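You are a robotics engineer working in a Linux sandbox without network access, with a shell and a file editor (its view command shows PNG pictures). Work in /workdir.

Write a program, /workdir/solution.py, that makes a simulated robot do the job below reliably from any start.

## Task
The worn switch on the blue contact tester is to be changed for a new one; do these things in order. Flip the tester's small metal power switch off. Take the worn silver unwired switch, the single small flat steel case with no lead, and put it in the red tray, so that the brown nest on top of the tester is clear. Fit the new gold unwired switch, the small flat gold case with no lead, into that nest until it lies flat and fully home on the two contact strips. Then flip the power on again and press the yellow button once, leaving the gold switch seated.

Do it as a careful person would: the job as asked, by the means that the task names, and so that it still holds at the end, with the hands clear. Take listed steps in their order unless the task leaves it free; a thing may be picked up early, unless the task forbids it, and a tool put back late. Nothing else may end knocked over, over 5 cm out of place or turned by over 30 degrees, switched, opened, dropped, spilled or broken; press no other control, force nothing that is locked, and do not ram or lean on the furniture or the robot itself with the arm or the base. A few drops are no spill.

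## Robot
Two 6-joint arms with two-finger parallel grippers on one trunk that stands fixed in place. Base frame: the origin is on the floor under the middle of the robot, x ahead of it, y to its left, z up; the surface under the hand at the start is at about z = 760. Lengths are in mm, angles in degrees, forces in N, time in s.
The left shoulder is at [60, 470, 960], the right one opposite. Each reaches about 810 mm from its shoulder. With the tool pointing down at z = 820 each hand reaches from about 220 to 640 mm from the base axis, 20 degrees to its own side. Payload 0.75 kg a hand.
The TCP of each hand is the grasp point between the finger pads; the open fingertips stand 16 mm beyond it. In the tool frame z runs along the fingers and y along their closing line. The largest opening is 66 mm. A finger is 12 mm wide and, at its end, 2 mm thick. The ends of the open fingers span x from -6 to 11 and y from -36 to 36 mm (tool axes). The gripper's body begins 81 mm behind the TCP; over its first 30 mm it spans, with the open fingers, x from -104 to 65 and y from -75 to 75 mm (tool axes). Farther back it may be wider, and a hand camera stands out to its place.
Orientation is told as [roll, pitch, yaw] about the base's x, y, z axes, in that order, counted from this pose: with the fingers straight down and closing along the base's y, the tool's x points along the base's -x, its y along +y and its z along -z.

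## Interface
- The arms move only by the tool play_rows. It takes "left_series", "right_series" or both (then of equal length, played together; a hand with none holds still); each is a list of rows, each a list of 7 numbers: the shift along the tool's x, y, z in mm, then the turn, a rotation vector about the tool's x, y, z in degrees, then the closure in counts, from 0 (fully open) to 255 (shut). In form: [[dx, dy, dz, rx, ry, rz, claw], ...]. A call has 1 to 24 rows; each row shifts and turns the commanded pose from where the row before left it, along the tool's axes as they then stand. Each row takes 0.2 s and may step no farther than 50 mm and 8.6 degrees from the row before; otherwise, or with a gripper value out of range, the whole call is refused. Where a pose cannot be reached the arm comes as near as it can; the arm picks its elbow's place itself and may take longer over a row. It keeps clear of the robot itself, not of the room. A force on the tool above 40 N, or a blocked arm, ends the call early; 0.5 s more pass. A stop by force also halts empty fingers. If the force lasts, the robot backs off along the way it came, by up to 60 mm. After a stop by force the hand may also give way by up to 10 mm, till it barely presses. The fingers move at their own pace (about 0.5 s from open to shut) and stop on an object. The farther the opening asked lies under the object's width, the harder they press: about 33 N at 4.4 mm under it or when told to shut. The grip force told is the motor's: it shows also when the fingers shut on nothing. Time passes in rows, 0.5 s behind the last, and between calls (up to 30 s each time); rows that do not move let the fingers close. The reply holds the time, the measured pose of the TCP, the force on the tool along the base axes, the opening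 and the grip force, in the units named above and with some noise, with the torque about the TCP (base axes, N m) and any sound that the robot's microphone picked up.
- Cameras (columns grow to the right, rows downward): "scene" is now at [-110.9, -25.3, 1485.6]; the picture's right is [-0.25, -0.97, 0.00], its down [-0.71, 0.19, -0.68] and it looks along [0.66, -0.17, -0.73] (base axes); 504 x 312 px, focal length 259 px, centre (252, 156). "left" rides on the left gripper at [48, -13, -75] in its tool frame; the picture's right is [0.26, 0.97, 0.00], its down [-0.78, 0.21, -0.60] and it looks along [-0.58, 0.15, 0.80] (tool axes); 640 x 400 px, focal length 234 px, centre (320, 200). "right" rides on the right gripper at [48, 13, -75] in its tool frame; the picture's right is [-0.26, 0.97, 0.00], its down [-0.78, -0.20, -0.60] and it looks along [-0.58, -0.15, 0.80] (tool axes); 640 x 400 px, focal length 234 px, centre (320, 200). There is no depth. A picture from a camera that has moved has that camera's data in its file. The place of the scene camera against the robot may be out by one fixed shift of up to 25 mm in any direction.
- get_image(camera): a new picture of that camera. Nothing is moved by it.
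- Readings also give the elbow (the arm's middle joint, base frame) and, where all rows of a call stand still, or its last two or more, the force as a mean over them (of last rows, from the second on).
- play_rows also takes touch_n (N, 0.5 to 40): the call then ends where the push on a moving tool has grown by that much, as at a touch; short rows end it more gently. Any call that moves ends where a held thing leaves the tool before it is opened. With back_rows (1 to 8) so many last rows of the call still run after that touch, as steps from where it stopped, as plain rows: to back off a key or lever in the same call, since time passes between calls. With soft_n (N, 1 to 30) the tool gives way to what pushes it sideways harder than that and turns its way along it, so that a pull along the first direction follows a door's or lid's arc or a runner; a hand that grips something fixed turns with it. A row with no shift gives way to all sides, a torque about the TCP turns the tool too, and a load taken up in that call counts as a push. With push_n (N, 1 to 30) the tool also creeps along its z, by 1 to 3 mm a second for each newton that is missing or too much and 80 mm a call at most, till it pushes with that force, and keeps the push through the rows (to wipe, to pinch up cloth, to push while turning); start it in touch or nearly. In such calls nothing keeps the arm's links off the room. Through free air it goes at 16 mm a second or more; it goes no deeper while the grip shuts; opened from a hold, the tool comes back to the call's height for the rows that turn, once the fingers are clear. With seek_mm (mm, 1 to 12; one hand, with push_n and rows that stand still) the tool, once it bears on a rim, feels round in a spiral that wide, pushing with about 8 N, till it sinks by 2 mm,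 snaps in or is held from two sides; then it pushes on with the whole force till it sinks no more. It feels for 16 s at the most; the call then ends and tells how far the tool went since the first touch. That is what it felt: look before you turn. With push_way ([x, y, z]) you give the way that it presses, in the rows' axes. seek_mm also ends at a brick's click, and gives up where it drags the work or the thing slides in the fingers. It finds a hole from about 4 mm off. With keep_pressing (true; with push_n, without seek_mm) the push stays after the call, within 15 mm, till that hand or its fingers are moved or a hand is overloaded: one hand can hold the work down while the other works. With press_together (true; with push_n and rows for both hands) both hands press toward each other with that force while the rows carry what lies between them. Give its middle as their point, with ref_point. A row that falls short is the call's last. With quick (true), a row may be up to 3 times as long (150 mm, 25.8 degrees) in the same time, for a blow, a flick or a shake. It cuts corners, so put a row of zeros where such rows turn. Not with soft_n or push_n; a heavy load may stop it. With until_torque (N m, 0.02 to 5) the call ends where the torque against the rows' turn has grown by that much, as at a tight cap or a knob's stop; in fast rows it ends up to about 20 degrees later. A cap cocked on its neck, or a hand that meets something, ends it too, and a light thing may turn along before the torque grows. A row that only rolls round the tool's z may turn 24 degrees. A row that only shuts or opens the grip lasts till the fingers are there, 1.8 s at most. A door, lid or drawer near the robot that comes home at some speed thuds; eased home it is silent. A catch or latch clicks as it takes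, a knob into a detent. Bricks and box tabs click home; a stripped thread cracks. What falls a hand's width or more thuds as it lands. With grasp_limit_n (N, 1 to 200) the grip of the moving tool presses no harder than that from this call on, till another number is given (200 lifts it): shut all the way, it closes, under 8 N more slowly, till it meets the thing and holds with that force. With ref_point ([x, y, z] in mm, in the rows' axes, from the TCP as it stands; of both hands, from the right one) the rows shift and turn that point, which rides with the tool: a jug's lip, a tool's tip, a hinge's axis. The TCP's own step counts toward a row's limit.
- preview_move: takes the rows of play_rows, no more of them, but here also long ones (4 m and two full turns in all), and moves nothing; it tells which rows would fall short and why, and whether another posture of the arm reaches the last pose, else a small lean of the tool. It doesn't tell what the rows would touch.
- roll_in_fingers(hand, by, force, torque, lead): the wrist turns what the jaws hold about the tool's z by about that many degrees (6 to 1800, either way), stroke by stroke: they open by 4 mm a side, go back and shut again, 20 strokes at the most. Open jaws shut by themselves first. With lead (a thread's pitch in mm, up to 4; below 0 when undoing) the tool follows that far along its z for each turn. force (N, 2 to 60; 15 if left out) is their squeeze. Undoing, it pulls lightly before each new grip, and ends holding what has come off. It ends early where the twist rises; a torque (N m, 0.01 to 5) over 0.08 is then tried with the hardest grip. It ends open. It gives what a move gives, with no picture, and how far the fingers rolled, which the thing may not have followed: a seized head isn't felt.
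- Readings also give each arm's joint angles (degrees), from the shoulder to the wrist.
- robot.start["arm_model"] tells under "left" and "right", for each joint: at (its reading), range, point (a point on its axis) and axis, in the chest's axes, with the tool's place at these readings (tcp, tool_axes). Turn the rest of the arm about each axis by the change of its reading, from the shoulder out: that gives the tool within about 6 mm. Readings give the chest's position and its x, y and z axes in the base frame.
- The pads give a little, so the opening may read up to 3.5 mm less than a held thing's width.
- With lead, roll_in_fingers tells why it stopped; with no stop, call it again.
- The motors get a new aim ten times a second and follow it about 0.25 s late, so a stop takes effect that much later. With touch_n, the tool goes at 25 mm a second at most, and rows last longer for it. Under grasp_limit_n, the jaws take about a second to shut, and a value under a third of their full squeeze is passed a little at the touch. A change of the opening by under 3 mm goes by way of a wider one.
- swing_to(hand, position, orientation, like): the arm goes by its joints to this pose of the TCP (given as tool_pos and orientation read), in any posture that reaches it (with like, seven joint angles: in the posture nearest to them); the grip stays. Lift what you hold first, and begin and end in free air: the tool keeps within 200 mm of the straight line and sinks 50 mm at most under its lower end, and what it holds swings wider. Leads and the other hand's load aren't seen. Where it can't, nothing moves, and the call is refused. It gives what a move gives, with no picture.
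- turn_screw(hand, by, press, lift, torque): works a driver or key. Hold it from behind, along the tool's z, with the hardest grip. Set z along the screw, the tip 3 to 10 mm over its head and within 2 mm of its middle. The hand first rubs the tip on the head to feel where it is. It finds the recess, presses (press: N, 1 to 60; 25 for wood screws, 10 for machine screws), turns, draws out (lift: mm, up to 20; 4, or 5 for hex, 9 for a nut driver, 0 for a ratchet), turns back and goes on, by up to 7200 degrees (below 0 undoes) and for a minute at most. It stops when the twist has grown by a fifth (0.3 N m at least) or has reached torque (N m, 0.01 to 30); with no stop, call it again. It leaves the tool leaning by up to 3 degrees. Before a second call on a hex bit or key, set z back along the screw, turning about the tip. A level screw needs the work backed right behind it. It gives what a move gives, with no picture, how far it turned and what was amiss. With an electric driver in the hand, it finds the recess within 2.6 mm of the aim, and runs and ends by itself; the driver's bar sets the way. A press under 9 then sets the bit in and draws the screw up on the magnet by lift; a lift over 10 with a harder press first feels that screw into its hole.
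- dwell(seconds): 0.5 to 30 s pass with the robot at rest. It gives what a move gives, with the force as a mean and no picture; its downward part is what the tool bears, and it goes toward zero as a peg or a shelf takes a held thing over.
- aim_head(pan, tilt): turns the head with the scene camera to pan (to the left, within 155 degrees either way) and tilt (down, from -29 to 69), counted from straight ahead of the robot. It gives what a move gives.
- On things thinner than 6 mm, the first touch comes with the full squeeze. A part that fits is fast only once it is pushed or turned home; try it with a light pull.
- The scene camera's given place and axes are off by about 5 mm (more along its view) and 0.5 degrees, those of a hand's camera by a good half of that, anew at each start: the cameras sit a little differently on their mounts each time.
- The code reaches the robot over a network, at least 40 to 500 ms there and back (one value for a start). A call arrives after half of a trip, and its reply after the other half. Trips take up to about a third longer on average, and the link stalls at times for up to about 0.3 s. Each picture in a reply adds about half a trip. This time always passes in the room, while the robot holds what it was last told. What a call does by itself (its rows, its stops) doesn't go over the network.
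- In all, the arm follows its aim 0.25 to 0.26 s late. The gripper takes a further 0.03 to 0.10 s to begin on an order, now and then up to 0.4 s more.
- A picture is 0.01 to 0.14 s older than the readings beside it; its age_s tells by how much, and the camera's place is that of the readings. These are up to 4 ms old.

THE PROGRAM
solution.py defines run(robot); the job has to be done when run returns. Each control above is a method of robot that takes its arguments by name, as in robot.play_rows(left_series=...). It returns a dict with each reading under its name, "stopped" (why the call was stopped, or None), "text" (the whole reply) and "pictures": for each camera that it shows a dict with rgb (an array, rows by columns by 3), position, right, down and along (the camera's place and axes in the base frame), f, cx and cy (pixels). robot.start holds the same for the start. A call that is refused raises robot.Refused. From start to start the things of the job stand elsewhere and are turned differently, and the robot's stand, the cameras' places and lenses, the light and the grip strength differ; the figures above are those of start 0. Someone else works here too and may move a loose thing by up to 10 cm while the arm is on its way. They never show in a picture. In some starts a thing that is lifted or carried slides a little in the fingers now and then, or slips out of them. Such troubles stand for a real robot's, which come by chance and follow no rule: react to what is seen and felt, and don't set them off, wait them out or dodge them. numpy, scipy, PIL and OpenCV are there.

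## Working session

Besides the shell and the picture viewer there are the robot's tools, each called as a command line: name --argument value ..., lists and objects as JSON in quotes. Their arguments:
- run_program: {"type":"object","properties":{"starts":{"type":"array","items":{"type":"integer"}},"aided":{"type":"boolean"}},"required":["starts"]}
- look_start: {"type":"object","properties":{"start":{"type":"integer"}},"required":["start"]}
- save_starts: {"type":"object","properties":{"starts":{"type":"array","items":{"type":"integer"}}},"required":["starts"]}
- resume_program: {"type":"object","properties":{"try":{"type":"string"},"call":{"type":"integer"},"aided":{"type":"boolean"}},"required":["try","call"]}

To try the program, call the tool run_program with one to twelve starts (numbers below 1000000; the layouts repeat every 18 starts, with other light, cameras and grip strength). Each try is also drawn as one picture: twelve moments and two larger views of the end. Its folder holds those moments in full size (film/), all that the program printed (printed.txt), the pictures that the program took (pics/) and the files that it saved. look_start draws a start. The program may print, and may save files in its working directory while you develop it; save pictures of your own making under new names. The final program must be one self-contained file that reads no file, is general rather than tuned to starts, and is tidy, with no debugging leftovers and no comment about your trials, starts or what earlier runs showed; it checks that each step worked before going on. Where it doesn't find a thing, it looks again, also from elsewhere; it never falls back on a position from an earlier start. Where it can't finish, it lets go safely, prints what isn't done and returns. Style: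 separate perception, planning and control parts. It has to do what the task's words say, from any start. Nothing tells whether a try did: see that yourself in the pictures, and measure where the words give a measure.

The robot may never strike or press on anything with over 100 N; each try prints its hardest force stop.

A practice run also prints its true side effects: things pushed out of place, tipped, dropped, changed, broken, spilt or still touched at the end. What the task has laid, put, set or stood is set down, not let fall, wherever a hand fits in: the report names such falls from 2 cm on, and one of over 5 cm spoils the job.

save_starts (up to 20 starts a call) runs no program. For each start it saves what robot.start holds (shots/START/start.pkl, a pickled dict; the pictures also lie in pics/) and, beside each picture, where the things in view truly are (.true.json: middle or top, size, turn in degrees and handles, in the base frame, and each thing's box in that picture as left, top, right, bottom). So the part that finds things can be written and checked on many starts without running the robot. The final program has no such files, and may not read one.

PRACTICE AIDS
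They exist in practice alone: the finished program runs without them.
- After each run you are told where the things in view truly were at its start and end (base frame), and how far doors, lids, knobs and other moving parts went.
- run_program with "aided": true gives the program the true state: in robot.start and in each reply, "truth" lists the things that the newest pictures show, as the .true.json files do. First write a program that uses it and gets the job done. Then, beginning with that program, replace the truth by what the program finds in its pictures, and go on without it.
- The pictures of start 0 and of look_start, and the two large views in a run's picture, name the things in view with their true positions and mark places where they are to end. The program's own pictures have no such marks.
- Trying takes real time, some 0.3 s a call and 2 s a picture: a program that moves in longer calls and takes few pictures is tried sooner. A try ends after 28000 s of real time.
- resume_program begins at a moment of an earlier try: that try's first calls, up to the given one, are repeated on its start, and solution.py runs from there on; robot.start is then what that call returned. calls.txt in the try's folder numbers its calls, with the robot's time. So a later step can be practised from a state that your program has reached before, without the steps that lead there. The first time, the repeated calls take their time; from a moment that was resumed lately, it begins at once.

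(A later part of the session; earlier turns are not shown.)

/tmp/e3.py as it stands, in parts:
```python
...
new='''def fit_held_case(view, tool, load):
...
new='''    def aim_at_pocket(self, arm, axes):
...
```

run_program --starts '[100,104,106,110,111,112,113,127,129,132,133,134]'

```text
start 100: the program ran to its end; ended at 237 s after 158 calls; force stops 0; side effects: none; picture: runs/052_start100/film.png
truly, at the start (base frame, mm): tester power switch middle [501.0, 7.0, 839.0], turned to 18.0 degrees (shut -18.0, open 18.0); unwired switch middle [500.0, 115.0, 836.0], turned -90.0 degrees; red parts tray top [320.0, -120.0, 763.0], turned -90.0 degrees; unwired switch middle [340.0, 100.0, 764.0], turned -90.0 degrees; tester nest top [500.0, 132.0, 830.0], turned -90.0 degrees; test button middle [497.0, 60.0, 827.0], slid to -0.0 (shut 0.0, open 4.0); parts tray middle [320.0, -120.0, 780.0], turned -90.0 degrees; wired switch middle [314.0, 449.0, 843.0], turned -47.0 degrees; switch bunch middle [536.0, 382.0, 805.0], turned -90.0 degrees; switch bunch middle [473.0, 430.0, 789.0], turned -90.0 degrees; white sleeve bunch middle [475.0, 458.0, 822.0], turned -87.0 degrees; heat dial middle [514.0, -231.0, 845.0], turned to 0.0 degrees (shut 0.0, open 180.0); white sleeve bunch middle [540.0, 429.0, 828.0], turned -91.0 degrees; switch bunch middle [463.0, 509.0, 821.0], turned -90.0 degrees; cooling fan switch middle [510.0, -286.0, 852.0], turned to -18.0 degrees (shut -18.0, open 18.0); wired switch middle [327.0, 500.0, 805.0], turned -159.0 degrees
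truly, at the end (base frame, mm): tester power switch middle [501.0, 7.0, 839.0], turned to 18.0 degrees (shut -18.0, open 18.0); unwired switch middle [326.0, -115.0, 768.0], turned -56.0 degrees; red parts tray top [322.0, -117.0, 763.0], turned -90.0 degrees; unwired switch middle [501.0, 133.0, 834.0], turned -90.0 degrees; tester nest top [500.0, 132.0, 830.0], turned -90.0 degrees; test button middle [497.0, 60.0, 827.0], slid to -0.0 (shut 0.0, open 4.0); wired switch middle [314.0, 449.0, 843.0], turned -47.0 degrees; wired switch middle [346.0, 544.0, 858.0], turned -72.0 degrees; wired switch middle [327.0, 500.0, 805.0], turned -159.0 degrees; cooling fan switch middle [510.0, -286.0, 852.0], turned to -18.0 degrees (shut -18.0, open 18.0); steel case middle [267.0, 481.0, 764.0], turned -110.0 degrees; wired switch middle [331.0, 588.0, 862.0], turned -76.0 degrees; wired switch middle [328.0, 596.0, 870.0], turned -100.0 degrees; white sleeve bunch middle [475.0, 458.0, 822.0], turned -87.0 degrees; heat dial middle [514.0, -231.0, 845.0], turned to 0.0 degrees (shut 0.0, open 180.0); switch bunch middle [463.0, 509.0, 821.0], turned -90.0 degrees
truly, parts that move: tester power switch turns from -18 (shut) to 18 (open) degrees: 18 at the start, -18 to 18 on the way, 18 at the end; test button slides from 0 (shut) to 4 (open) mm: -0 at the start, -0 to 4 on the way, -0 at the end; heat dial turns from 0 (shut) to 180 (open) degrees: 0 at the start, 0 to 0 on the way, 0 at the end; cooling fan switch turns from -18 (shut) to 18 (open) degrees: -18 at the start, -18 to -18 on the way, -18 at the end
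done: find the tester
done: switch the power off
done: put the silver switch in the red tray
done: seat the gold switch in the nest
done: switch the power on
done: press the yellow button

start 104: the program ran to its end; ended at 229 s after 146 calls; force stops 0; side effects: none; picture: runs/052_start104/film.png
truly, at the start (base frame, mm): tester power switch middle [501.0, 7.0, 839.0], turned to 18.0 degrees (shut -18.0, open 18.0); unwired switch middle [500.0, 115.0, 836.0], turned -90.0 degrees; red parts tray top [320.0, -120.0, 763.0], turned -90.0 degrees; unwired switch middle [340.0, 100.0, 764.0], turned -90.0 degrees; tester nest top [500.0, 132.0, 830.0], turned -90.0 degrees; test button middle [497.0, 60.0, 827.0], slid to -0.0 (shut 0.0, open 4.0); parts tray middle [320.0, -120.0, 780.0], turned -90.0 degrees; heat dial middle [514.0, -231.0, 845.0], turned to 0.0 degrees (shut 0.0, open 180.0); cooling fan switch middle [510.0, -286.0, 852.0], turned to -18.0 degrees (shut -18.0, open 18.0); wired switch middle [314.0, 449.0, 843.0], turned -47.0 degrees; switch bunch middle [536.0, 382.0, 805.0], turned -90.0 degrees; switch bunch middle [473.0, 430.0, 789.0], turned -90.0 degrees; white sleeve bunch middle [475.0, 458.0, 822.0], turned -87.0 degrees; white sleeve bunch middle [540.0, 429.0, 828.0], turned -91.0 degrees; switch bunch middle [464.0, 509.0, 821.0], turned -90.0 degrees; wired switch middle [327.0, 500.0, 805.0], turned -159.0 degrees
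truly, at the end (base frame, mm): tester power switch middle [501.0, 7.0, 839.0], turned to 18.0 degrees (shut -18.0, open 18.0); unwired switch middle [322.0, -118.0, 768.0], turned -58.0 degrees; red parts tray top [320.0, -120.0, 763.0], turned -90.0 degrees; unwired switch middle [498.0, 133.0, 834.0], turned -90.0 degrees; tester nest top [500.0, 132.0, 830.0], turned -90.0 degrees; test button middle [497.0, 60.0, 827.0], slid to -0.0 (shut 0.0, open 4.0); wired switch middle [314.0, 449.0, 843.0], turned -47.0 degrees; wired switch middle [346.0, 544.0, 858.0], turned -72.0 degrees; wired switch middle [327.0, 500.0, 805.0], turned -159.0 degrees; cooling fan switch middle [510.0, -286.0, 852.0], turned to -18.0 degrees (shut -18.0, open 18.0); wired switch middle [332.0, 588.0, 862.0], turned -76.0 degrees; wired switch middle [328.0, 596.0, 870.0], turned -100.0 degrees; steel case middle [267.0, 481.0, 764.0], turned -110.0 degrees; white sleeve bunch middle [475.0, 458.0, 822.0], turned -87.0 degrees; wired switch middle [401.0, 566.0, 858.0], turned -91.0 degrees; switch bunch middle [464.0, 509.0, 821.0], turned -90.0 degrees
truly, parts that move: tester power switch turns from -18 (shut) to 18 (open) degrees: 18 at the start, -18 to 18 on the way, 18 at the end; test button slides from 0 (shut) to 4 (open) mm: -0 at the start, -0 to 4 on the way, -0 at the end; heat dial turns from 0 (shut) to 180 (open) degrees: 0 at the start, 0 to 0 on the way, 0 at the end; cooling fan switch turns from -18 (shut) to 18 (open) degrees: -18 at the start, -18 to -18 on the way, -18 at the end
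done: find the tester
done: switch the power off
done: put the silver switch in the red tray
done: seat the gold switch in the nest
done: switch the power on
done: press the yellow button

start 106: the program ran to its end; ended at 206 s after 134 calls; force stops 0; side effects: none; picture: runs/052_start106/film.png
truly, at the start (base frame, mm): unwired switch middle [505.0, 97.0, 836.0], turned 62.0 degrees; red parts tray top [356.0, -97.0, 763.0], turned 64.0 degrees; unwired switch middle [280.0, 42.0, 764.0], turned -171.0 degrees; tester nest top [500.0, 82.0, 830.0], turned -90.0 degrees; test button middle [497.0, 10.0, 827.0], slid to -0.0 (shut 0.0, open 4.0); wired switch middle [314.0, 399.0, 843.0], turned -47.0 degrees; parts tray middle [356.0, -97.0, 780.0], turned 64.0 degrees; heat dial middle [514.0, -281.0, 845.0], turned to 0.0 degrees (shut 0.0, open 180.0); switch bunch middle [473.0, 380.0, 789.0], turned -90.0 degrees; white sleeve bunch middle [475.0, 408.0, 822.0], turned -87.0 degrees; switch bunch middle [536.0, 332.0, 805.0], turned -90.0 degrees; wired switch middle [327.0, 450.0, 805.0], turned -159.0 degrees; switch bunch middle [464.0, 459.0, 821.0], turned -90.0 degrees; white sleeve bunch middle [540.0, 379.0, 828.0], turned -91.0 degrees; wired switch middle [346.0, 494.0, 858.0], turned -72.0 degrees; steel case middle [267.0, 431.0, 764.0], turned -110.0 degrees
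truly, at the end (base frame, mm): tester power switch middle [501.0, -43.0, 839.0], turned to 18.0 degrees (shut -18.0, open 18.0); unwired switch middle [361.0, -100.0, 768.0], turned 31.0 degrees; red parts tray top [356.0, -97.0, 763.0], turned 64.0 degrees; unwired switch middle [500.0, 83.0, 834.0], turned -90.0 degrees; tester nest top [500.0, 82.0, 830.0], turned -90.0 degrees; test button middle [497.0, 10.0, 827.0], slid to -0.0 (shut 0.0, open 4.0); wired switch middle [314.0, 399.0, 843.0], turned -47.0 degrees; wired switch middle [346.0, 494.0, 858.0], turned -72.0 degrees; wired switch middle [328.0, 546.0, 870.0], turned -100.0 degrees; wired switch middle [332.0, 538.0, 862.0], turned -76.0 degrees; wired switch middle [327.0, 450.0, 805.0], turned -159.0 degrees; wired switch middle [401.0, 516.0, 858.0], turned -91.0 degrees; wired switch middle [386.0, 548.0, 857.0], turned -75.0 degrees; white sleeve bunch middle [475.0, 408.0, 822.0], turned -87.0 degrees; steel case middle [267.0, 431.0, 764.0], turned -110.0 degrees; switch bunch middle [464.0, 459.0, 821.0], turned -90.0 degrees
truly, parts that move: test button slides from 0 (shut) to 4 (open) mm: -0 at the start, -0 to 4 on the way, -0 at the end; heat dial turns from 0 (shut) to 180 (open) degrees: 0 at the start, 0 to 0 on the way, 0 at the end; tester power switch turns from -18 (shut) to 18 (open) degrees: 18 at the start, -18 to 18 on the way, 18 at the end; cooling fan switch turns from -18 (shut) to 18 (open) degrees: -18 at the start, -18 to -18 on the way, -18 at the end
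done: find the tester
done: switch the power off
done: put the silver switch in the red tray
done: seat the gold switch in the nest
done: switch the power on
done: press the yellow button

start 110: the program ran to its end; ended at 212 s after 151 calls; force stops 0; side effects: none; picture: runs/052_start110/film.png
truly, at the start (base frame, mm): tester power switch middle [501.0, 7.0, 839.0], turned to 18.0 degrees (shut -18.0, open 18.0); unwired switch middle [500.0, 115.0, 836.0], turned -90.0 degrees; red parts tray top [320.0, -120.0, 763.0], turned -90.0 degrees; unwired switch middle [340.0, 100.0, 764.0], turned -90.0 degrees; tester nest top [500.0, 132.0, 830.0], turned -90.0 degrees; test button middle [497.0, 60.0, 827.0], slid to -0.0 (shut 0.0, open 4.0); parts tray middle [320.0, -120.0, 780.0], turned -90.0 degrees; heat dial middle [514.0, -231.0, 845.0], turned to 0.0 degrees (shut 0.0, open 180.0); wired switch middle [314.0, 449.0, 843.0], turned -47.0 degrees; switch bunch middle [536.0, 382.0, 805.0], turned -90.0 degrees; switch bunch middle [473.0, 430.0, 789.0], turned -90.0 degrees; white sleeve bunch middle [475.0, 458.0, 822.0], turned -87.0 degrees; white sleeve bunch middle [540.0, 429.0, 828.0], turned -91.0 degrees; switch bunch middle [464.0, 509.0, 821.0], turned -90.0 degrees; wired switch middle [327.0, 500.0, 805.0], turned -159.0 degrees; wired switch middle [346.0, 544.0, 858.0], turned -72.0 degrees
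truly, at the end (base frame, mm): tester power switch middle [501.0, 7.0, 839.0], turned to 18.0 degrees (shut -18.0, open 18.0); unwired switch middle [320.0, -122.0, 768.0], turned -62.0 degrees; red parts tray top [320.0, -120.0, 763.0], turned -90.0 degrees; unwired switch middle [499.0, 133.0, 834.0], turned -90.0 degrees; tester nest top [500.0, 132.0, 830.0], turned -90.0 degrees; test button middle [497.0, 60.0, 827.0], slid to -0.0 (shut 0.0, open 4.0); wired switch middle [314.0, 449.0, 843.0], turned -47.0 degrees; wired switch middle [346.0, 544.0, 858.0], turned -72.0 degrees; wired switch middle [328.0, 596.0, 870.0], turned -100.0 degrees; white sleeve bunch middle [475.0, 458.0, 822.0], turned -87.0 degrees; wired switch middle [401.0, 566.0, 858.0], turned -91.0 degrees; switch bunch middle [464.0, 509.0, 821.0], turned -90.0 degrees; switch bunch middle [473.0, 430.0, 789.0], turned -90.0 degrees; wired switch middle [386.0, 598.0, 857.0], turned -75.0 degrees; cooling fan switch middle [510.0, -286.0, 852.0], turned to -18.0 degrees (shut -18.0, open 18.0); wired switch middle [310.0, 563.0, 789.0], turned -81.0 degrees
truly, parts that move: tester power switch turns from -18 (shut) to 18 (open) degrees: 18 at the start, -18 to 18 on the way, 18 at the end; test button slides from 0 (shut) to 4 (open) mm: -0 at the start, -0 to 4 on the way, -0 at the end; heat dial turns from 0 (shut) to 180 (open) degrees: 0 at the start, 0 to 0 on the way, 0 at the end; cooling fan switch turns from -18 (shut) to 18 (open) degrees: -18 at the start, -18 to -18 on the way, -18 at the end
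done: find the tester
done: switch the power off
done: put the silver switch in the red tray
done: seat the gold switch in the nest
done: switch the power on
done: press the yellow button

start 111: the program ran to its end; ended at 238 s after 143 calls; force stops 0; side effects: none; picture: runs/052_start111/film.png
truly, at the start (base frame, mm): unwired switch middle [500.0, 215.0, 836.0], turned -90.0 degrees; red parts tray top [320.0, -20.0, 763.0], turned -90.0 degrees; unwired switch middle [340.0, 200.0, 764.0], turned -90.0 degrees; tester nest top [500.0, 232.0, 830.0], turned -90.0 degrees; test button middle [497.0, 160.0, 827.0], slid to -0.0 (shut 0.0, open 4.0); parts tray middle [320.0, -20.0, 780.0], turned -90.0 degrees; heat dial middle [514.0, -131.0, 845.0], turned to 0.0 degrees (shut 0.0, open 180.0); cooling fan switch middle [510.0, -186.0, 852.0], turned to -18.0 degrees (shut -18.0, open 18.0); wired switch middle [314.0, 549.0, 843.0], turned -47.0 degrees; switch bunch middle [536.0, 482.0, 805.0], turned -90.0 degrees; switch bunch middle [473.0, 530.0, 789.0], turned -90.0 degrees; white sleeve bunch middle [475.0, 558.0, 822.0], turned -87.0 degrees
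truly, at the end (base frame, mm): tester power switch middle [501.0, 107.0, 839.0], turned to 18.0 degrees (shut -18.0, open 18.0); unwired switch middle [324.0, -13.0, 768.0], turned -149.0 degrees; red parts tray top [322.0, -16.0, 763.0], turned -90.0 degrees; unwired switch middle [500.0, 233.0, 834.0], turned -91.0 degrees; tester nest top [500.0, 232.0, 830.0], turned -90.0 degrees; test button middle [497.0, 160.0, 827.0], slid to -0.0 (shut 0.0, open 4.0); wired switch middle [314.0, 549.0, 843.0], turned -47.0 degrees; wired switch middle [346.0, 644.0, 858.0], turned -72.0 degrees; white sleeve bunch middle [475.0, 558.0, 822.0], turned -87.0 degrees; switch bunch middle [473.0, 530.0, 789.0], turned -90.0 degrees; steel case middle [267.0, 581.0, 764.0], turned -110.0 degrees; switch bunch middle [463.0, 609.0, 821.0], turned -90.0 degrees; switch bunch middle [536.0, 482.0, 805.0], turned -90.0 degrees; heat dial middle [514.0, -131.0, 845.0], turned to 0.0 degrees (shut 0.0, open 180.0); wired switch middle [331.0, 688.0, 862.0], turned -76.0 degrees; white sleeve bunch middle [540.0, 529.0, 828.0], turned -91.0 degrees
truly, parts that move: test button slides from 0 (shut) to 4 (open) mm: -0 at the start, -0 to 4 on the way, -0 at the end; heat dial turns from 0 (shut) to 180 (open) degrees: 0 at the start, 0 to 0 on the way, 0 at the end; cooling fan switch turns from -18 (shut) to 18 (open) degrees: -18 at the start, -18 to -18 on the way, -18 at the end; tester power switch turns from -18 (shut) to 18 (open) degrees: 18 at the start, -18 to 18 on the way, 18 at the end
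done: find the tester
done: switch the power off
silver switch: the case slipped from the fingers; looking again
done: put the silver switch in the red tray
done: seat the gold switch in the nest
done: switch the power on
done: press the yellow button

start 112: the program ran to its end; ended at 151 s after 119 calls; force stops 0; side effects: none; picture: runs/052_start112/film.png
truly, at the start (base frame, mm): tester power switch middle [551.0, 107.0, 839.0], turned to 18.0 degrees (shut -18.0, open 18.0); unwired switch middle [562.0, 239.0, 836.0], turned -126.0 degrees; red parts tray top [418.0, 73.0, 763.0], turned 125.0 degrees; unwired switch middle [322.0, 285.0, 764.0], turned 101.0 degrees; tester nest top [550.0, 232.0, 830.0], turned -90.0 degrees; test button middle [547.0, 160.0, 827.0], slid to -0.0 (shut 0.0, open 4.0); parts tray middle [418.0, 73.0, 780.0], turned 125.0 degrees; heat dial middle [564.0, -131.0, 845.0], turned to 0.0 degrees (shut 0.0, open 180.0); cooling fan switch middle [560.0, -186.0, 852.0], turned to -18.0 degrees (shut -18.0, open 18.0); wired switch middle [364.0, 549.0, 843.0], turned -47.0 degrees
truly, at the end (base frame, mm): tester power switch middle [551.0, 107.0, 839.0], turned to 18.0 degrees (shut -18.0, open 18.0); unwired switch middle [418.0, 76.0, 768.0], turned -126.0 degrees; red parts tray top [418.0, 73.0, 763.0], turned 125.0 degrees; unwired switch middle [548.0, 232.0, 834.0], turned 90.0 degrees; tester nest top [550.0, 232.0, 830.0], turned -90.0 degrees; test button middle [547.0, 160.0, 827.0], slid to -0.0 (shut 0.0, open 4.0); wired switch middle [396.0, 644.0, 858.0], turned -72.0 degrees; steel case middle [317.0, 581.0, 764.0], turned -110.0 degrees; white sleeve bunch middle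 [525.0, 558.0, 822.0], turned -87.0 degrees; switch bunch middle [523.0, 530.0, 789.0], turned -90.0 degrees; switch bunch middle [514.0, 609.0, 821.0], turned -90.0 degrees; wired switch middle [378.0, 696.0, 870.0], turned -100.0 degrees; wired switch middle [451.0, 666.0, 858.0], turned -91.0 degrees; switch bunch middle [586.0, 482.0, 805.0], turned -90.0 degrees; wired switch middle [436.0, 698.0, 857.0], turned -75.0 degrees; white sleeve bunch middle [590.0, 529.0, 828.0], turned -91.0 degrees
truly, parts that move: tester power switch turns from -18 (shut) to 18 (open) degrees: 18 at the start, -18 to 18 on the way, 18 at the end; test button slides from 0 (shut) to 4 (open) mm: -0 at the start, -0 to 4 on the way, -0 at the end; heat dial turns from 0 (shut) to 180 (open) degrees: 0 at the start, 0 to 0 on the way, 0 at the end; cooling fan switch turns from -18 (shut) to 18 (open) degrees: -18 at the start, -18 to -18 on the way, -18 at the end
done: find the tester
done: switch the power off
done: put the silver switch in the red tray
done: seat the gold switch in the nest
done: switch the power on
done: press the yellow button

start 113: the program ran to its end; ended at 149 s after 113 calls; force stops 0; side effects: none; picture: runs/052_start113/film.png
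truly, at the start (base frame, mm): unwired switch middle [500.0, 165.0, 836.0], turned -90.0 degrees; red parts tray top [320.0, -70.0, 763.0], turned -90.0 degrees; unwired switch middle [340.0, 150.0, 764.0], turned -90.0 degrees; tester nest top [500.0, 182.0, 830.0], turned -90.0 degrees; test button middle [497.0, 110.0, 827.0], slid to -0.0 (shut 0.0, open 4.0); parts tray middle [320.0, -70.0, 780.0], turned -90.0 degrees; heat dial middle [514.0, -181.0, 845.0], turned to 0.0 degrees (shut 0.0, open 180.0); cooling fan switch middle [510.0, -236.0, 852.0], turned to -18.0 degrees (shut -18.0, open 18.0); wired switch middle [314.0, 499.0, 843.0], turned -47.0 degrees
truly, at the end (base frame, mm): tester power switch middle [501.0, 57.0, 839.0], turned to 18.0 degrees (shut -18.0, open 18.0); unwired switch middle [322.0, -69.0, 768.0], turned -124.0 degrees; red parts tray top [320.0, -71.0, 763.0], turned -90.0 degrees; unwired switch middle [500.0, 181.0, 834.0], turned -90.0 degrees; tester nest top [500.0, 182.0, 830.0], turned -90.0 degrees; test button middle [497.0, 110.0, 827.0], slid to -0.0 (shut 0.0, open 4.0); wired switch middle [314.0, 499.0, 843.0], turned -47.0 degrees; wired switch middle [346.0, 594.0, 858.0], turned -72.0 degrees; wired switch middle [327.0, 550.0, 805.0], turned -159.0 degrees; white sleeve bunch middle [475.0, 508.0, 822.0], turned -87.0 degrees; switch bunch middle [473.0, 480.0, 789.0], turned -90.0 degrees; cooling fan switch middle [510.0, -236.0, 852.0], turned to -18.0 degrees (shut -18.0, open 18.0); switch bunch middle [464.0, 559.0, 821.0], turned -90.0 degrees; steel case middle [267.0, 531.0, 764.0], turned -110.0 degrees; wired switch middle [332.0, 638.0, 862.0], turned -76.0 degrees; wired switch middle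 [401.0, 616.0, 858.0], turned -91.0 degrees
truly, parts that move: test button slides from 0 (shut) to 4 (open) mm: -0 at the start, -0 to 4 on the way, -0 at the end; heat dial turns from 0 (shut) to 180 (open) degrees: 0 at the start, 0 to 0 on the way, 0 at the end; cooling fan switch turns from -18 (shut) to 18 (open) degrees: -18 at the start, -18 to -18 on the way, -18 at the end; tester power switch turns from -18 (shut) to 18 (open) degrees: 18 at the start, -18 to 18 on the way, 18 at the end
done: find the tester
done: switch the power off
done: put the silver switch in the red tray
done: seat the gold switch in the nest
done: switch the power on
done: press the yellow button

start 127: the program ran to its end; ended at 266 s after 190 calls; force stops 0; side effects: none; picture: runs/052_start127/film.png
truly, at the start (base frame, mm): tester power switch middle [501.0, -93.0, 839.0], turned to 18.0 degrees (shut -18.0, open 18.0); unwired switch middle [500.0, 15.0, 836.0], turned -90.0 degrees; red parts tray top [320.0, -220.0, 763.0], turned -90.0 degrees; unwired switch middle [340.0, 0.0, 764.0], turned -90.0 degrees; tester nest top [500.0, 32.0, 830.0], turned -90.0 degrees; test button middle [497.0, -40.0, 827.0], slid to -0.0 (shut 0.0, open 4.0); wired switch middle [314.0, 349.0, 843.0], turned -47.0 degrees; parts tray middle [320.0, -220.0, 780.0], turned -90.0 degrees; switch bunch middle [473.0, 330.0, 789.0], turned -90.0 degrees; white sleeve bunch middle [475.0, 358.0, 822.0], turned -87.0 degrees; switch bunch middle [536.0, 282.0, 805.0], turned -90.0 degrees; wired switch middle [327.0, 400.0, 805.0], turned -159.0 degrees; wired switch middle [346.0, 444.0, 858.0], turned -72.0 degrees; steel case middle [267.0, 381.0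, 764.0], turned -110.0 degrees; switch bunch middle [464.0, 409.0, 821.0], turned -90.0 degrees; heat dial middle [514.0, -331.0, 845.0], turned to 0.0 degrees (shut 0.0, open 180.0)
truly, at the end (base frame, mm): tester power switch middle [501.0, -93.0, 839.0], turned to 18.0 degrees (shut -18.0, open 18.0); unwired switch middle [323.0, -221.0, 768.0], turned 153.0 degrees; red parts tray top [321.0, -220.0, 763.0], turned -90.0 degrees; unwired switch middle [500.0, 32.0, 834.0], turned -91.0 degrees; tester nest top [500.0, 32.0, 830.0], turned -90.0 degrees; test button middle [497.0, -40.0, 827.0], slid to -0.0 (shut 0.0, open 4.0); wired switch middle [314.0, 349.0, 843.0], turned -47.0 degrees; wired switch middle [346.0, 444.0, 858.0], turned -72.0 degrees; wired switch middle [328.0, 496.0, 870.0], turned -100.0 degrees; wired switch middle [332.0, 488.0, 862.0], turned -76.0 degrees; wired switch middle [327.0, 400.0, 805.0], turned -159.0 degrees; wired switch middle [401.0, 466.0, 858.0], turned -91.0 degrees; wired switch middle [386.0, 498.0, 857.0], turned -75.0 degrees; wired switch middle [310.0, 463.0, 789.0], turned -81.0 degrees; steel case middle [267.0, 381.0, 764.0], turned -110.0 degrees; cooling fan switch middle [510.0, -386.0, 852.0], turned to -18.0 degrees (shut -18.0, open 18.0)
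truly, parts that move: tester power switch turns from -18 (shut) to 18 (open) degrees: 18 at the start, -18 to 18 on the way, 18 at the end; test button slides from 0 (shut) to 4 (open) mm: -0 at the start, -0 to 4 on the way, -0 at the end; heat dial turns from 0 (shut) to 180 (open) degrees: 0 at the start, 0 to 0 on the way, 0 at the end; cooling fan switch turns from -18 (shut) to 18 (open) degrees: -18 at the start, -18 to -18 on the way, -18 at the end
done: find the tester
done: switch the power off
done: put the silver switch in the red tray
done: seat the gold switch in the nest
done: switch the power on
done: press the yellow button

start 129: the program ran to its end; ended at 142 s after 109 calls; force stops 0; side effects: none; picture: runs/052_start129/film.png
truly, at the start (base frame, mm): tester power switch middle [501.0, 107.0, 839.0], turned to 18.0 degrees (shut -18.0, open 18.0); unwired switch middle [500.0, 215.0, 836.0], turned -90.0 degrees; red parts tray top [320.0, -20.0, 763.0], turned -90.0 degrees; unwired switch middle [340.0, 200.0, 764.0], turned -90.0 degrees; tester nest top [500.0, 232.0, 830.0], turned -90.0 degrees; test button middle [497.0, 160.0, 827.0], slid to -0.0 (shut 0.0, open 4.0); wired switch middle [314.0, 549.0, 843.0], turned -47.0 degrees; white sleeve bunch middle [475.0, 558.0, 822.0], turned -87.0 degrees; parts tray middle [320.0, -20.0, 780.0], turned -90.0 degrees; switch bunch middle [536.0, 482.0, 805.0], turned -90.0 degrees; switch bunch middle [473.0, 530.0, 789.0], turned -90.0 degrees; white sleeve bunch middle [540.0, 529.0, 828.0], turned -91.0 degrees; switch bunch middle [463.0, 609.0, 821.0], turned -90.0 degrees; wired switch middle [346.0, 644.0, 858.0], turned -72.0 degrees; heat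 dial middle [514.0, -131.0, 845.0], turned to 0.0 degrees (shut 0.0, open 180.0); cooling fan switch middle [510.0, -186.0, 852.0], turned to -18.0 degrees (shut -18.0, open 18.0)
truly, at the end (base frame, mm): tester power switch middle [501.0, 107.0, 839.0], turned to 18.0 degrees (shut -18.0, open 18.0); unwired switch middle [321.0, -20.0, 768.0], turned -120.0 degrees; red parts tray top [320.0, -21.0, 763.0], turned -90.0 degrees; unwired switch middle [500.0, 232.0, 834.0], turned -90.0 degrees; tester nest top [500.0, 232.0, 830.0], turned -90.0 degrees; test button middle [497.0, 160.0, 827.0], slid to -0.0 (shut 0.0, open 4.0); wired switch middle [314.0, 549.0, 843.0], turned -47.0 degrees; white sleeve bunch middle [475.0, 558.0, 822.0], turned -87.0 degrees; wired switch middle [346.0, 644.0, 858.0], turned -72.0 degrees; switch bunch middle [473.0, 530.0, 789.0], turned -90.0 degrees; switch bunch middle [463.0, 609.0, 821.0], turned -90.0 degrees; switch bunch middle [536.0, 482.0, 805.0], turned -90.0 degrees; heat dial middle [514.0, -131.0, 845.0], turned to 0.0 degrees (shut 0.0, open 180.0); white sleeve bunch middle [540.0, 529.0, 828.0], turned -91.0 degrees; wired switch middle [401.0, 666.0, 858.0], turned -91.0 degrees; wired switch middle [328.0, 696.0, 870.0], turned -100.0 degrees
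truly, parts that move: tester power switch turns from -18 (shut) to 18 (open) degrees: 18 at the start, -18 to 18 on the way, 18 at the end; test button slides from 0 (shut) to 4 (open) mm: -0 at the start, -0 to 4 on the way, -0 at the end; heat dial turns from 0 (shut) to 180 (open) degrees: 0 at the start, 0 to 0 on the way, 0 at the end; cooling fan switch turns from -18 (shut) to 18 (open) degrees: -18 at the start, -18 to -18 on the way, -18 at the end
done: find the tester
done: switch the power off
done: put the silver switch in the red tray
done: seat the gold switch in the nest
done: switch the power on
done: press the yellow button

start 132: the program ran to its end; ended at 233 s after 166 calls; force stops 0; side effects: none; picture: runs/052_start132/film.png
truly, at the start (base frame, mm): tester power switch middle [501.0, -93.0, 839.0], turned to 18.0 degrees (shut -18.0, open 18.0); unwired switch middle [511.0, 37.0, 836.0], turned -70.0 degrees; red parts tray top [361.0, -174.0, 763.0], turned -114.0 degrees; unwired switch middle [263.0, -16.0, 764.0], turned 167.0 degrees; tester nest top [500.0, 32.0, 830.0], turned -90.0 degrees; test button middle [497.0, -40.0, 827.0], slid to -0.0 (shut 0.0, open 4.0); wired switch middle [314.0, 349.0, 843.0], turned -47.0 degrees; parts tray middle [361.0, -174.0, 780.0], turned -114.0 degrees; switch bunch middle [473.0, 330.0, 789.0], turned -90.0 degrees; white sleeve bunch middle [475.0, 358.0, 822.0], turned -87.0 degrees; switch bunch middle [536.0, 282.0, 805.0], turned -90.0 degrees; wired switch middle [327.0, 400.0, 805.0], turned -159.0 degrees; wired switch middle [346.0, 444.0, 858.0], turned -72.0 degrees; switch bunch middle [464.0, 409.0, 821.0], turned -90.0 degrees; steel case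 middle [267.0, 381.0, 764.0], turned -110.0 degrees; white sleeve bunch middle [540.0, 329.0, 828.0], turned -91.0 degrees
truly, at the end (base frame, mm): tester power switch middle [501.0, -93.0, 839.0], turned to 18.0 degrees (shut -18.0, open 18.0); unwired switch middle [367.0, -172.0, 768.0], turned -88.0 degrees; red parts tray top [362.0, -173.0, 763.0], turned -114.0 degrees; unwired switch middle [500.0, 33.0, 834.0], turned -90.0 degrees; tester nest top [500.0, 32.0, 830.0], turned -90.0 degrees; test button middle [497.0, -40.0, 827.0], slid to -0.0 (shut 0.0, open 4.0); wired switch middle [314.0, 349.0, 843.0], turned -47.0 degrees; wired switch middle [346.0, 444.0, 858.0], turned -72.0 degrees; wired switch middle [328.0, 496.0, 870.0], turned -100.0 degrees; wired switch middle [332.0, 488.0, 862.0], turned -76.0 degrees; wired switch middle [327.0, 400.0, 805.0], turned -159.0 degrees; wired switch middle [401.0, 466.0, 858.0], turned -91.0 degrees; wired switch middle [386.0, 498.0, 857.0], turned -75.0 degrees; wired switch middle [310.0, 463.0, 789.0], turned -81.0 degrees; steel case middle [267.0, 381.0, 764.0], turned -110.0 degrees; switch bunch middle [464.0, 409.0, 821.0], turned -90.0 degrees
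truly, parts that move: tester power switch turns from -18 (shut) to 18 (open) degrees: 18 at the start, -18 to 18 on the way, 18 at the end; test button slides from 0 (shut) to 4 (open) mm: -0 at the start, -0 to 4 on the way, -0 at the end; heat dial turns from 0 (shut) to 180 (open) degrees: 0 at the start, 0 to 0 on the way, 0 at the end; cooling fan switch turns from -18 (shut) to 18 (open) degrees: -18 at the start, -18 to -18 on the way, -18 at the end
done: find the tester
done: switch the power off
done: put the silver switch in the red tray
done: seat the gold switch in the nest
done: switch the power on
done: press the yellow button

start 133: the program ran to its end; ended at 159 s after 108 calls; force stops 0; side effects: none; picture: runs/052_start133/film.png
truly, at the start (base frame, mm): tester power switch middle [501.0, 7.0, 839.0], turned to 18.0 degrees (shut -18.0, open 18.0); unwired switch middle [500.0, 115.0, 836.0], turned -90.0 degrees; red parts tray top [320.0, -120.0, 763.0], turned -90.0 degrees; unwired switch middle [340.0, 100.0, 764.0], turned -90.0 degrees; tester nest top [500.0, 132.0, 830.0], turned -90.0 degrees; test button middle [497.0, 60.0, 827.0], slid to -0.0 (shut 0.0, open 4.0); parts tray middle [320.0, -120.0, 780.0], turned -90.0 degrees; heat dial middle [514.0, -231.0, 845.0], turned to 0.0 degrees (shut 0.0, open 180.0); wired switch middle [314.0, 449.0, 843.0], turned -47.0 degrees
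truly, at the end (base frame, mm): tester power switch middle [501.0, 7.0, 839.0], turned to 18.0 degrees (shut -18.0, open 18.0); unwired switch middle [320.0, -90.0, 768.0], turned 178.0 degrees; red parts tray top [320.0, -121.0, 763.0], turned -90.0 degrees; unwired switch middle [499.0, 132.0, 834.0], turned -90.0 degrees; tester nest top [500.0, 132.0, 830.0], turned -90.0 degrees; test button middle [497.0, 60.0, 827.0], slid to -0.0 (shut 0.0, open 4.0); wired switch middle [314.0, 449.0, 843.0], turned -47.0 degrees; wired switch middle [346.0, 544.0, 858.0], turned -72.0 degrees; wired switch middle [327.0, 500.0, 805.0], turned -159.0 degrees; wired switch middle [332.0, 588.0, 862.0], turned -76.0 degrees; wired switch middle [328.0, 596.0, 870.0], turned -100.0 degrees; wired switch middle [401.0, 566.0, 858.0], turned -91.0 degrees; white sleeve bunch middle [475.0, 458.0, 822.0], turned -87.0 degrees; switch bunch middle [464.0, 509.0, 821.0], turned -90.0 degrees; steel case middle [267.0, 481.0, 764.0], turned -110.0 degrees; wired switch middle [386.0, 598.0, 857.0], turned -75.0 degrees
truly, parts that move: tester power switch turns from -18 (shut) to 18 (open) degrees: 18 at the start, -18 to 18 on the way, 18 at the end; test button slides from 0 (shut) to 4 (open) mm: -0 at the start, -0 to 4 on the way, -0 at the end; heat dial turns from 0 (shut) to 180 (open) degrees: 0 at the start, 0 to 0 on the way, 0 at the end; cooling fan switch turns from -18 (shut) to 18 (open) degrees: -18 at the start, -18 to -18 on the way, -18 at the end
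done: find the tester
done: switch the power off
done: put the silver switch in the red tray
done: seat the gold switch in the nest
done: switch the power on
done: press the yellow button

start 134: the program ran to its end; ended at 411 s after 270 calls; force stops 0; side effects: none; picture: runs/052_start134/film.png
truly, at the start (base frame, mm): tester power switch middle [551.0, -43.0, 839.0], turned to 18.0 degrees (shut -18.0, open 18.0); unwired switch middle [554.0, 70.0, 836.0], turned -45.0 degrees; red parts tray top [418.0, -228.0, 763.0], turned 160.0 degrees; unwired switch middle [369.0, -80.0, 764.0], turned 137.0 degrees; tester nest top [550.0, 82.0, 830.0], turned -90.0 degrees; test button middle [547.0, 10.0, 827.0], slid to -0.0 (shut 0.0, open 4.0); parts tray middle [418.0, -228.0, 780.0], turned 160.0 degrees; wired switch middle [364.0, 399.0, 843.0], turned -47.0 degrees; heat dial middle [564.0, -281.0, 845.0], turned to 0.0 degrees (shut 0.0, open 180.0)
truly, at the end (base frame, mm): tester power switch middle [551.0, -43.0, 839.0], turned to 18.0 degrees (shut -18.0, open 18.0); unwired switch middle [419.0, -226.0, 768.0], turned -63.0 degrees; red parts tray top [418.0, -228.0, 763.0], turned 160.0 degrees; unwired switch middle [550.0, 83.0, 834.0], turned 89.0 degrees; tester nest top [550.0, 82.0, 830.0], turned -90.0 degrees; test button middle [547.0, 10.0, 827.0], slid to -0.0 (shut 0.0, open 4.0); wired switch middle [364.0, 399.0, 843.0], turned -47.0 degrees; wired switch middle [396.0, 494.0, 858.0], turned -72.0 degrees; wired switch middle [378.0, 546.0, 870.0], turned -100.0 degrees; wired switch middle [381.0, 538.0, 862.0], turned -76.0 degrees; steel case middle [317.0, 431.0, 764.0], turned -110.0 degrees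; wired switch middle [436.0, 548.0, 857.0], turned -75.0 degrees; wired switch middle [360.0, 513.0, 789.0], turned -81.0 degrees; white sleeve bunch middle [525.0, 408.0, 822.0], turned -87.0 degrees; switch bunch middle [513.0, 459.0, 821.0], turned -90.0 degrees; steel case middle [333.0, 513.0, 764.0], turned -106.0 degrees
truly, parts that move: tester power switch turns from -18 (shut) to 18 (open) degrees: 18 at the start, -18 to 18 on the way, 18 at the end; test button slides from 0 (shut) to 4 (open) mm: -0 at the start, -0 to 4 on the way, -0 at the end; heat dial turns from 0 (shut) to 180 (open) degrees: 0 at the start, 0 to 0 on the way, 0 at the end; cooling fan switch turns from -18 (shut) to 18 (open) degrees: -18 at the start, -18 to -18 on the way, -18 at the end
done: find the tester
done: switch the power off
done: put the silver switch in the red tray
done: seat the gold switch in the nest
done: switch the power on
done: press the yellow button
```

View /workdir/runs/052_start111/film.png

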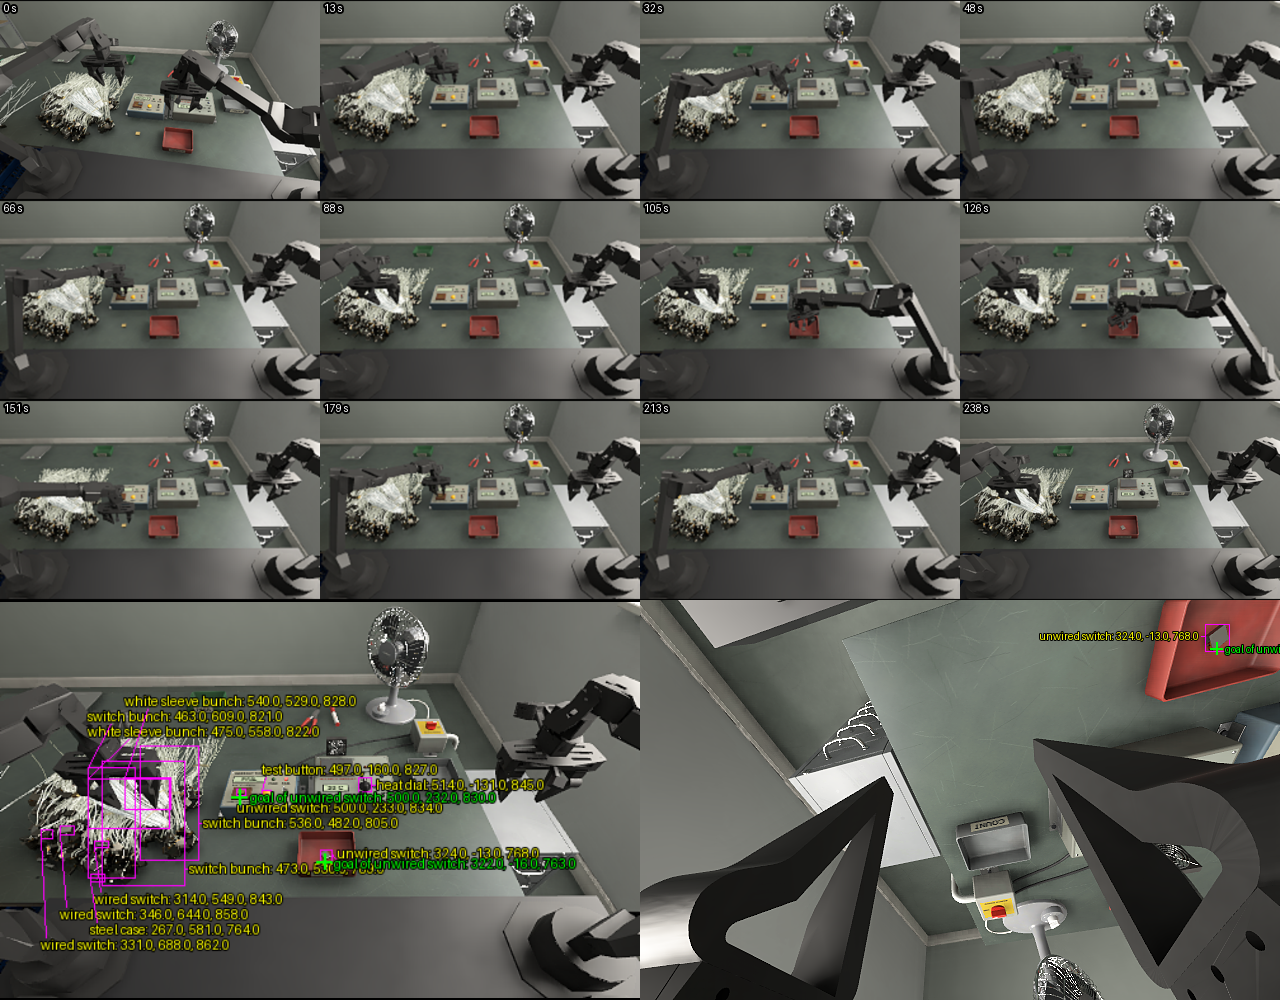

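View /workdir/runs/052_start134/film.png

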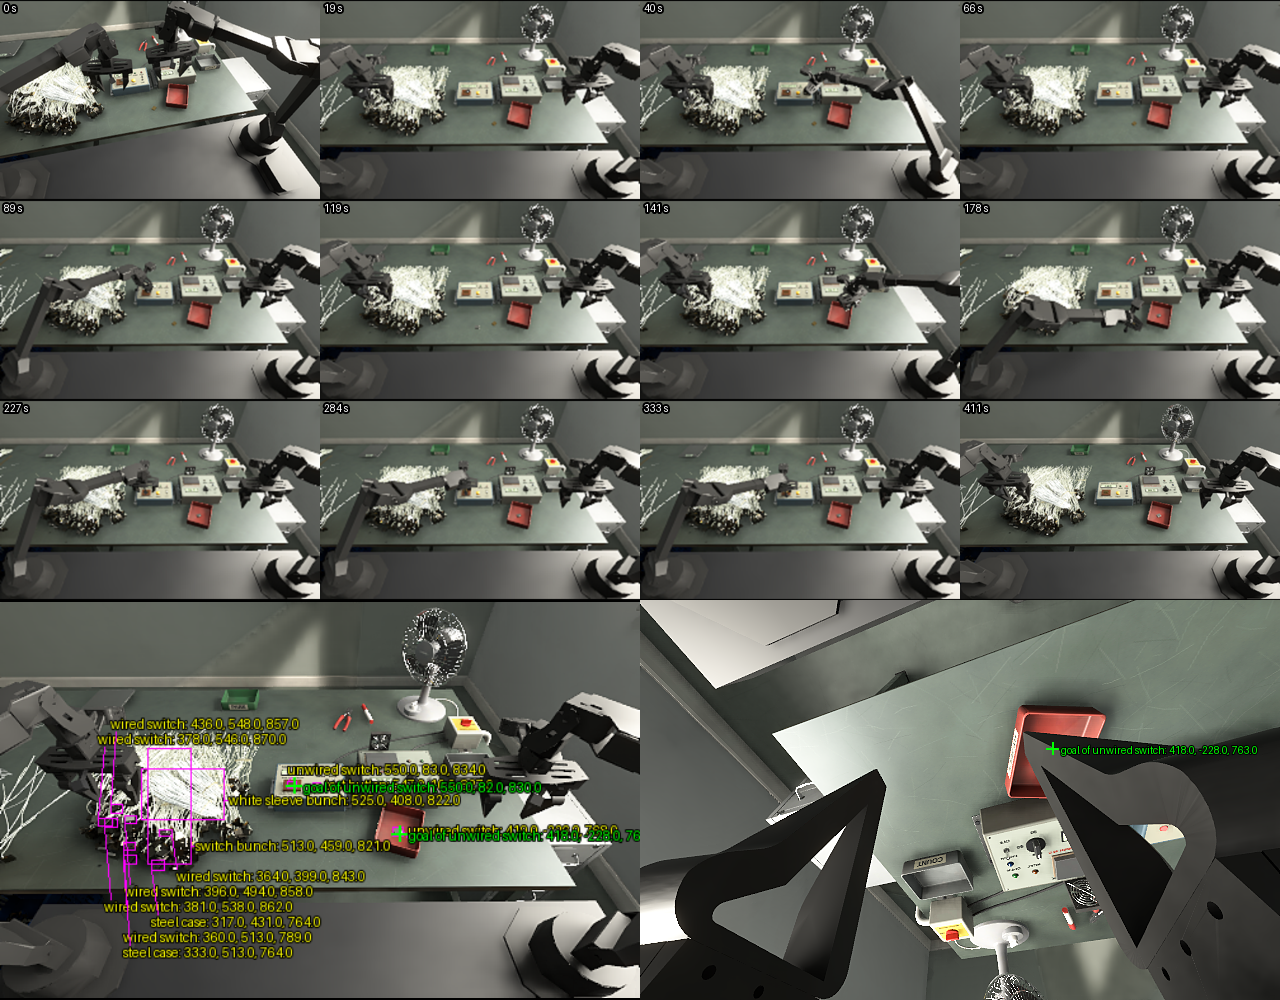

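```bash
cd /workdir; python3 -c "
from PIL import Image,ImageDraw
import glob
S=[100,104,106,110,111,112,113,127,129,132,133,134]
W=Image.new('RGB',(440*4,300*3))
for i,s in enumerate(S):
    fs=sorted(f for f in glob.glob(f'runs/052_start{s}/pics/*.png') if 'scene' not in f)
    im=Image.open(fs[-1]).rotate(180).crop((100,100,540,400)); ImageDraw.Draw(im).text((5,5),str(s),fill=(255,255,0))
    W.paste(im,(440*(i%4),300*(i//4)))
W.save('/tmp/end.png')
"; cmp solution.py runs/052_start134/solution.py && echo final-is-tested; grep -n -i -E "open\(|pickle|truth|debug|start [0-9]" solution.py
```

```text
final-is-tested
```

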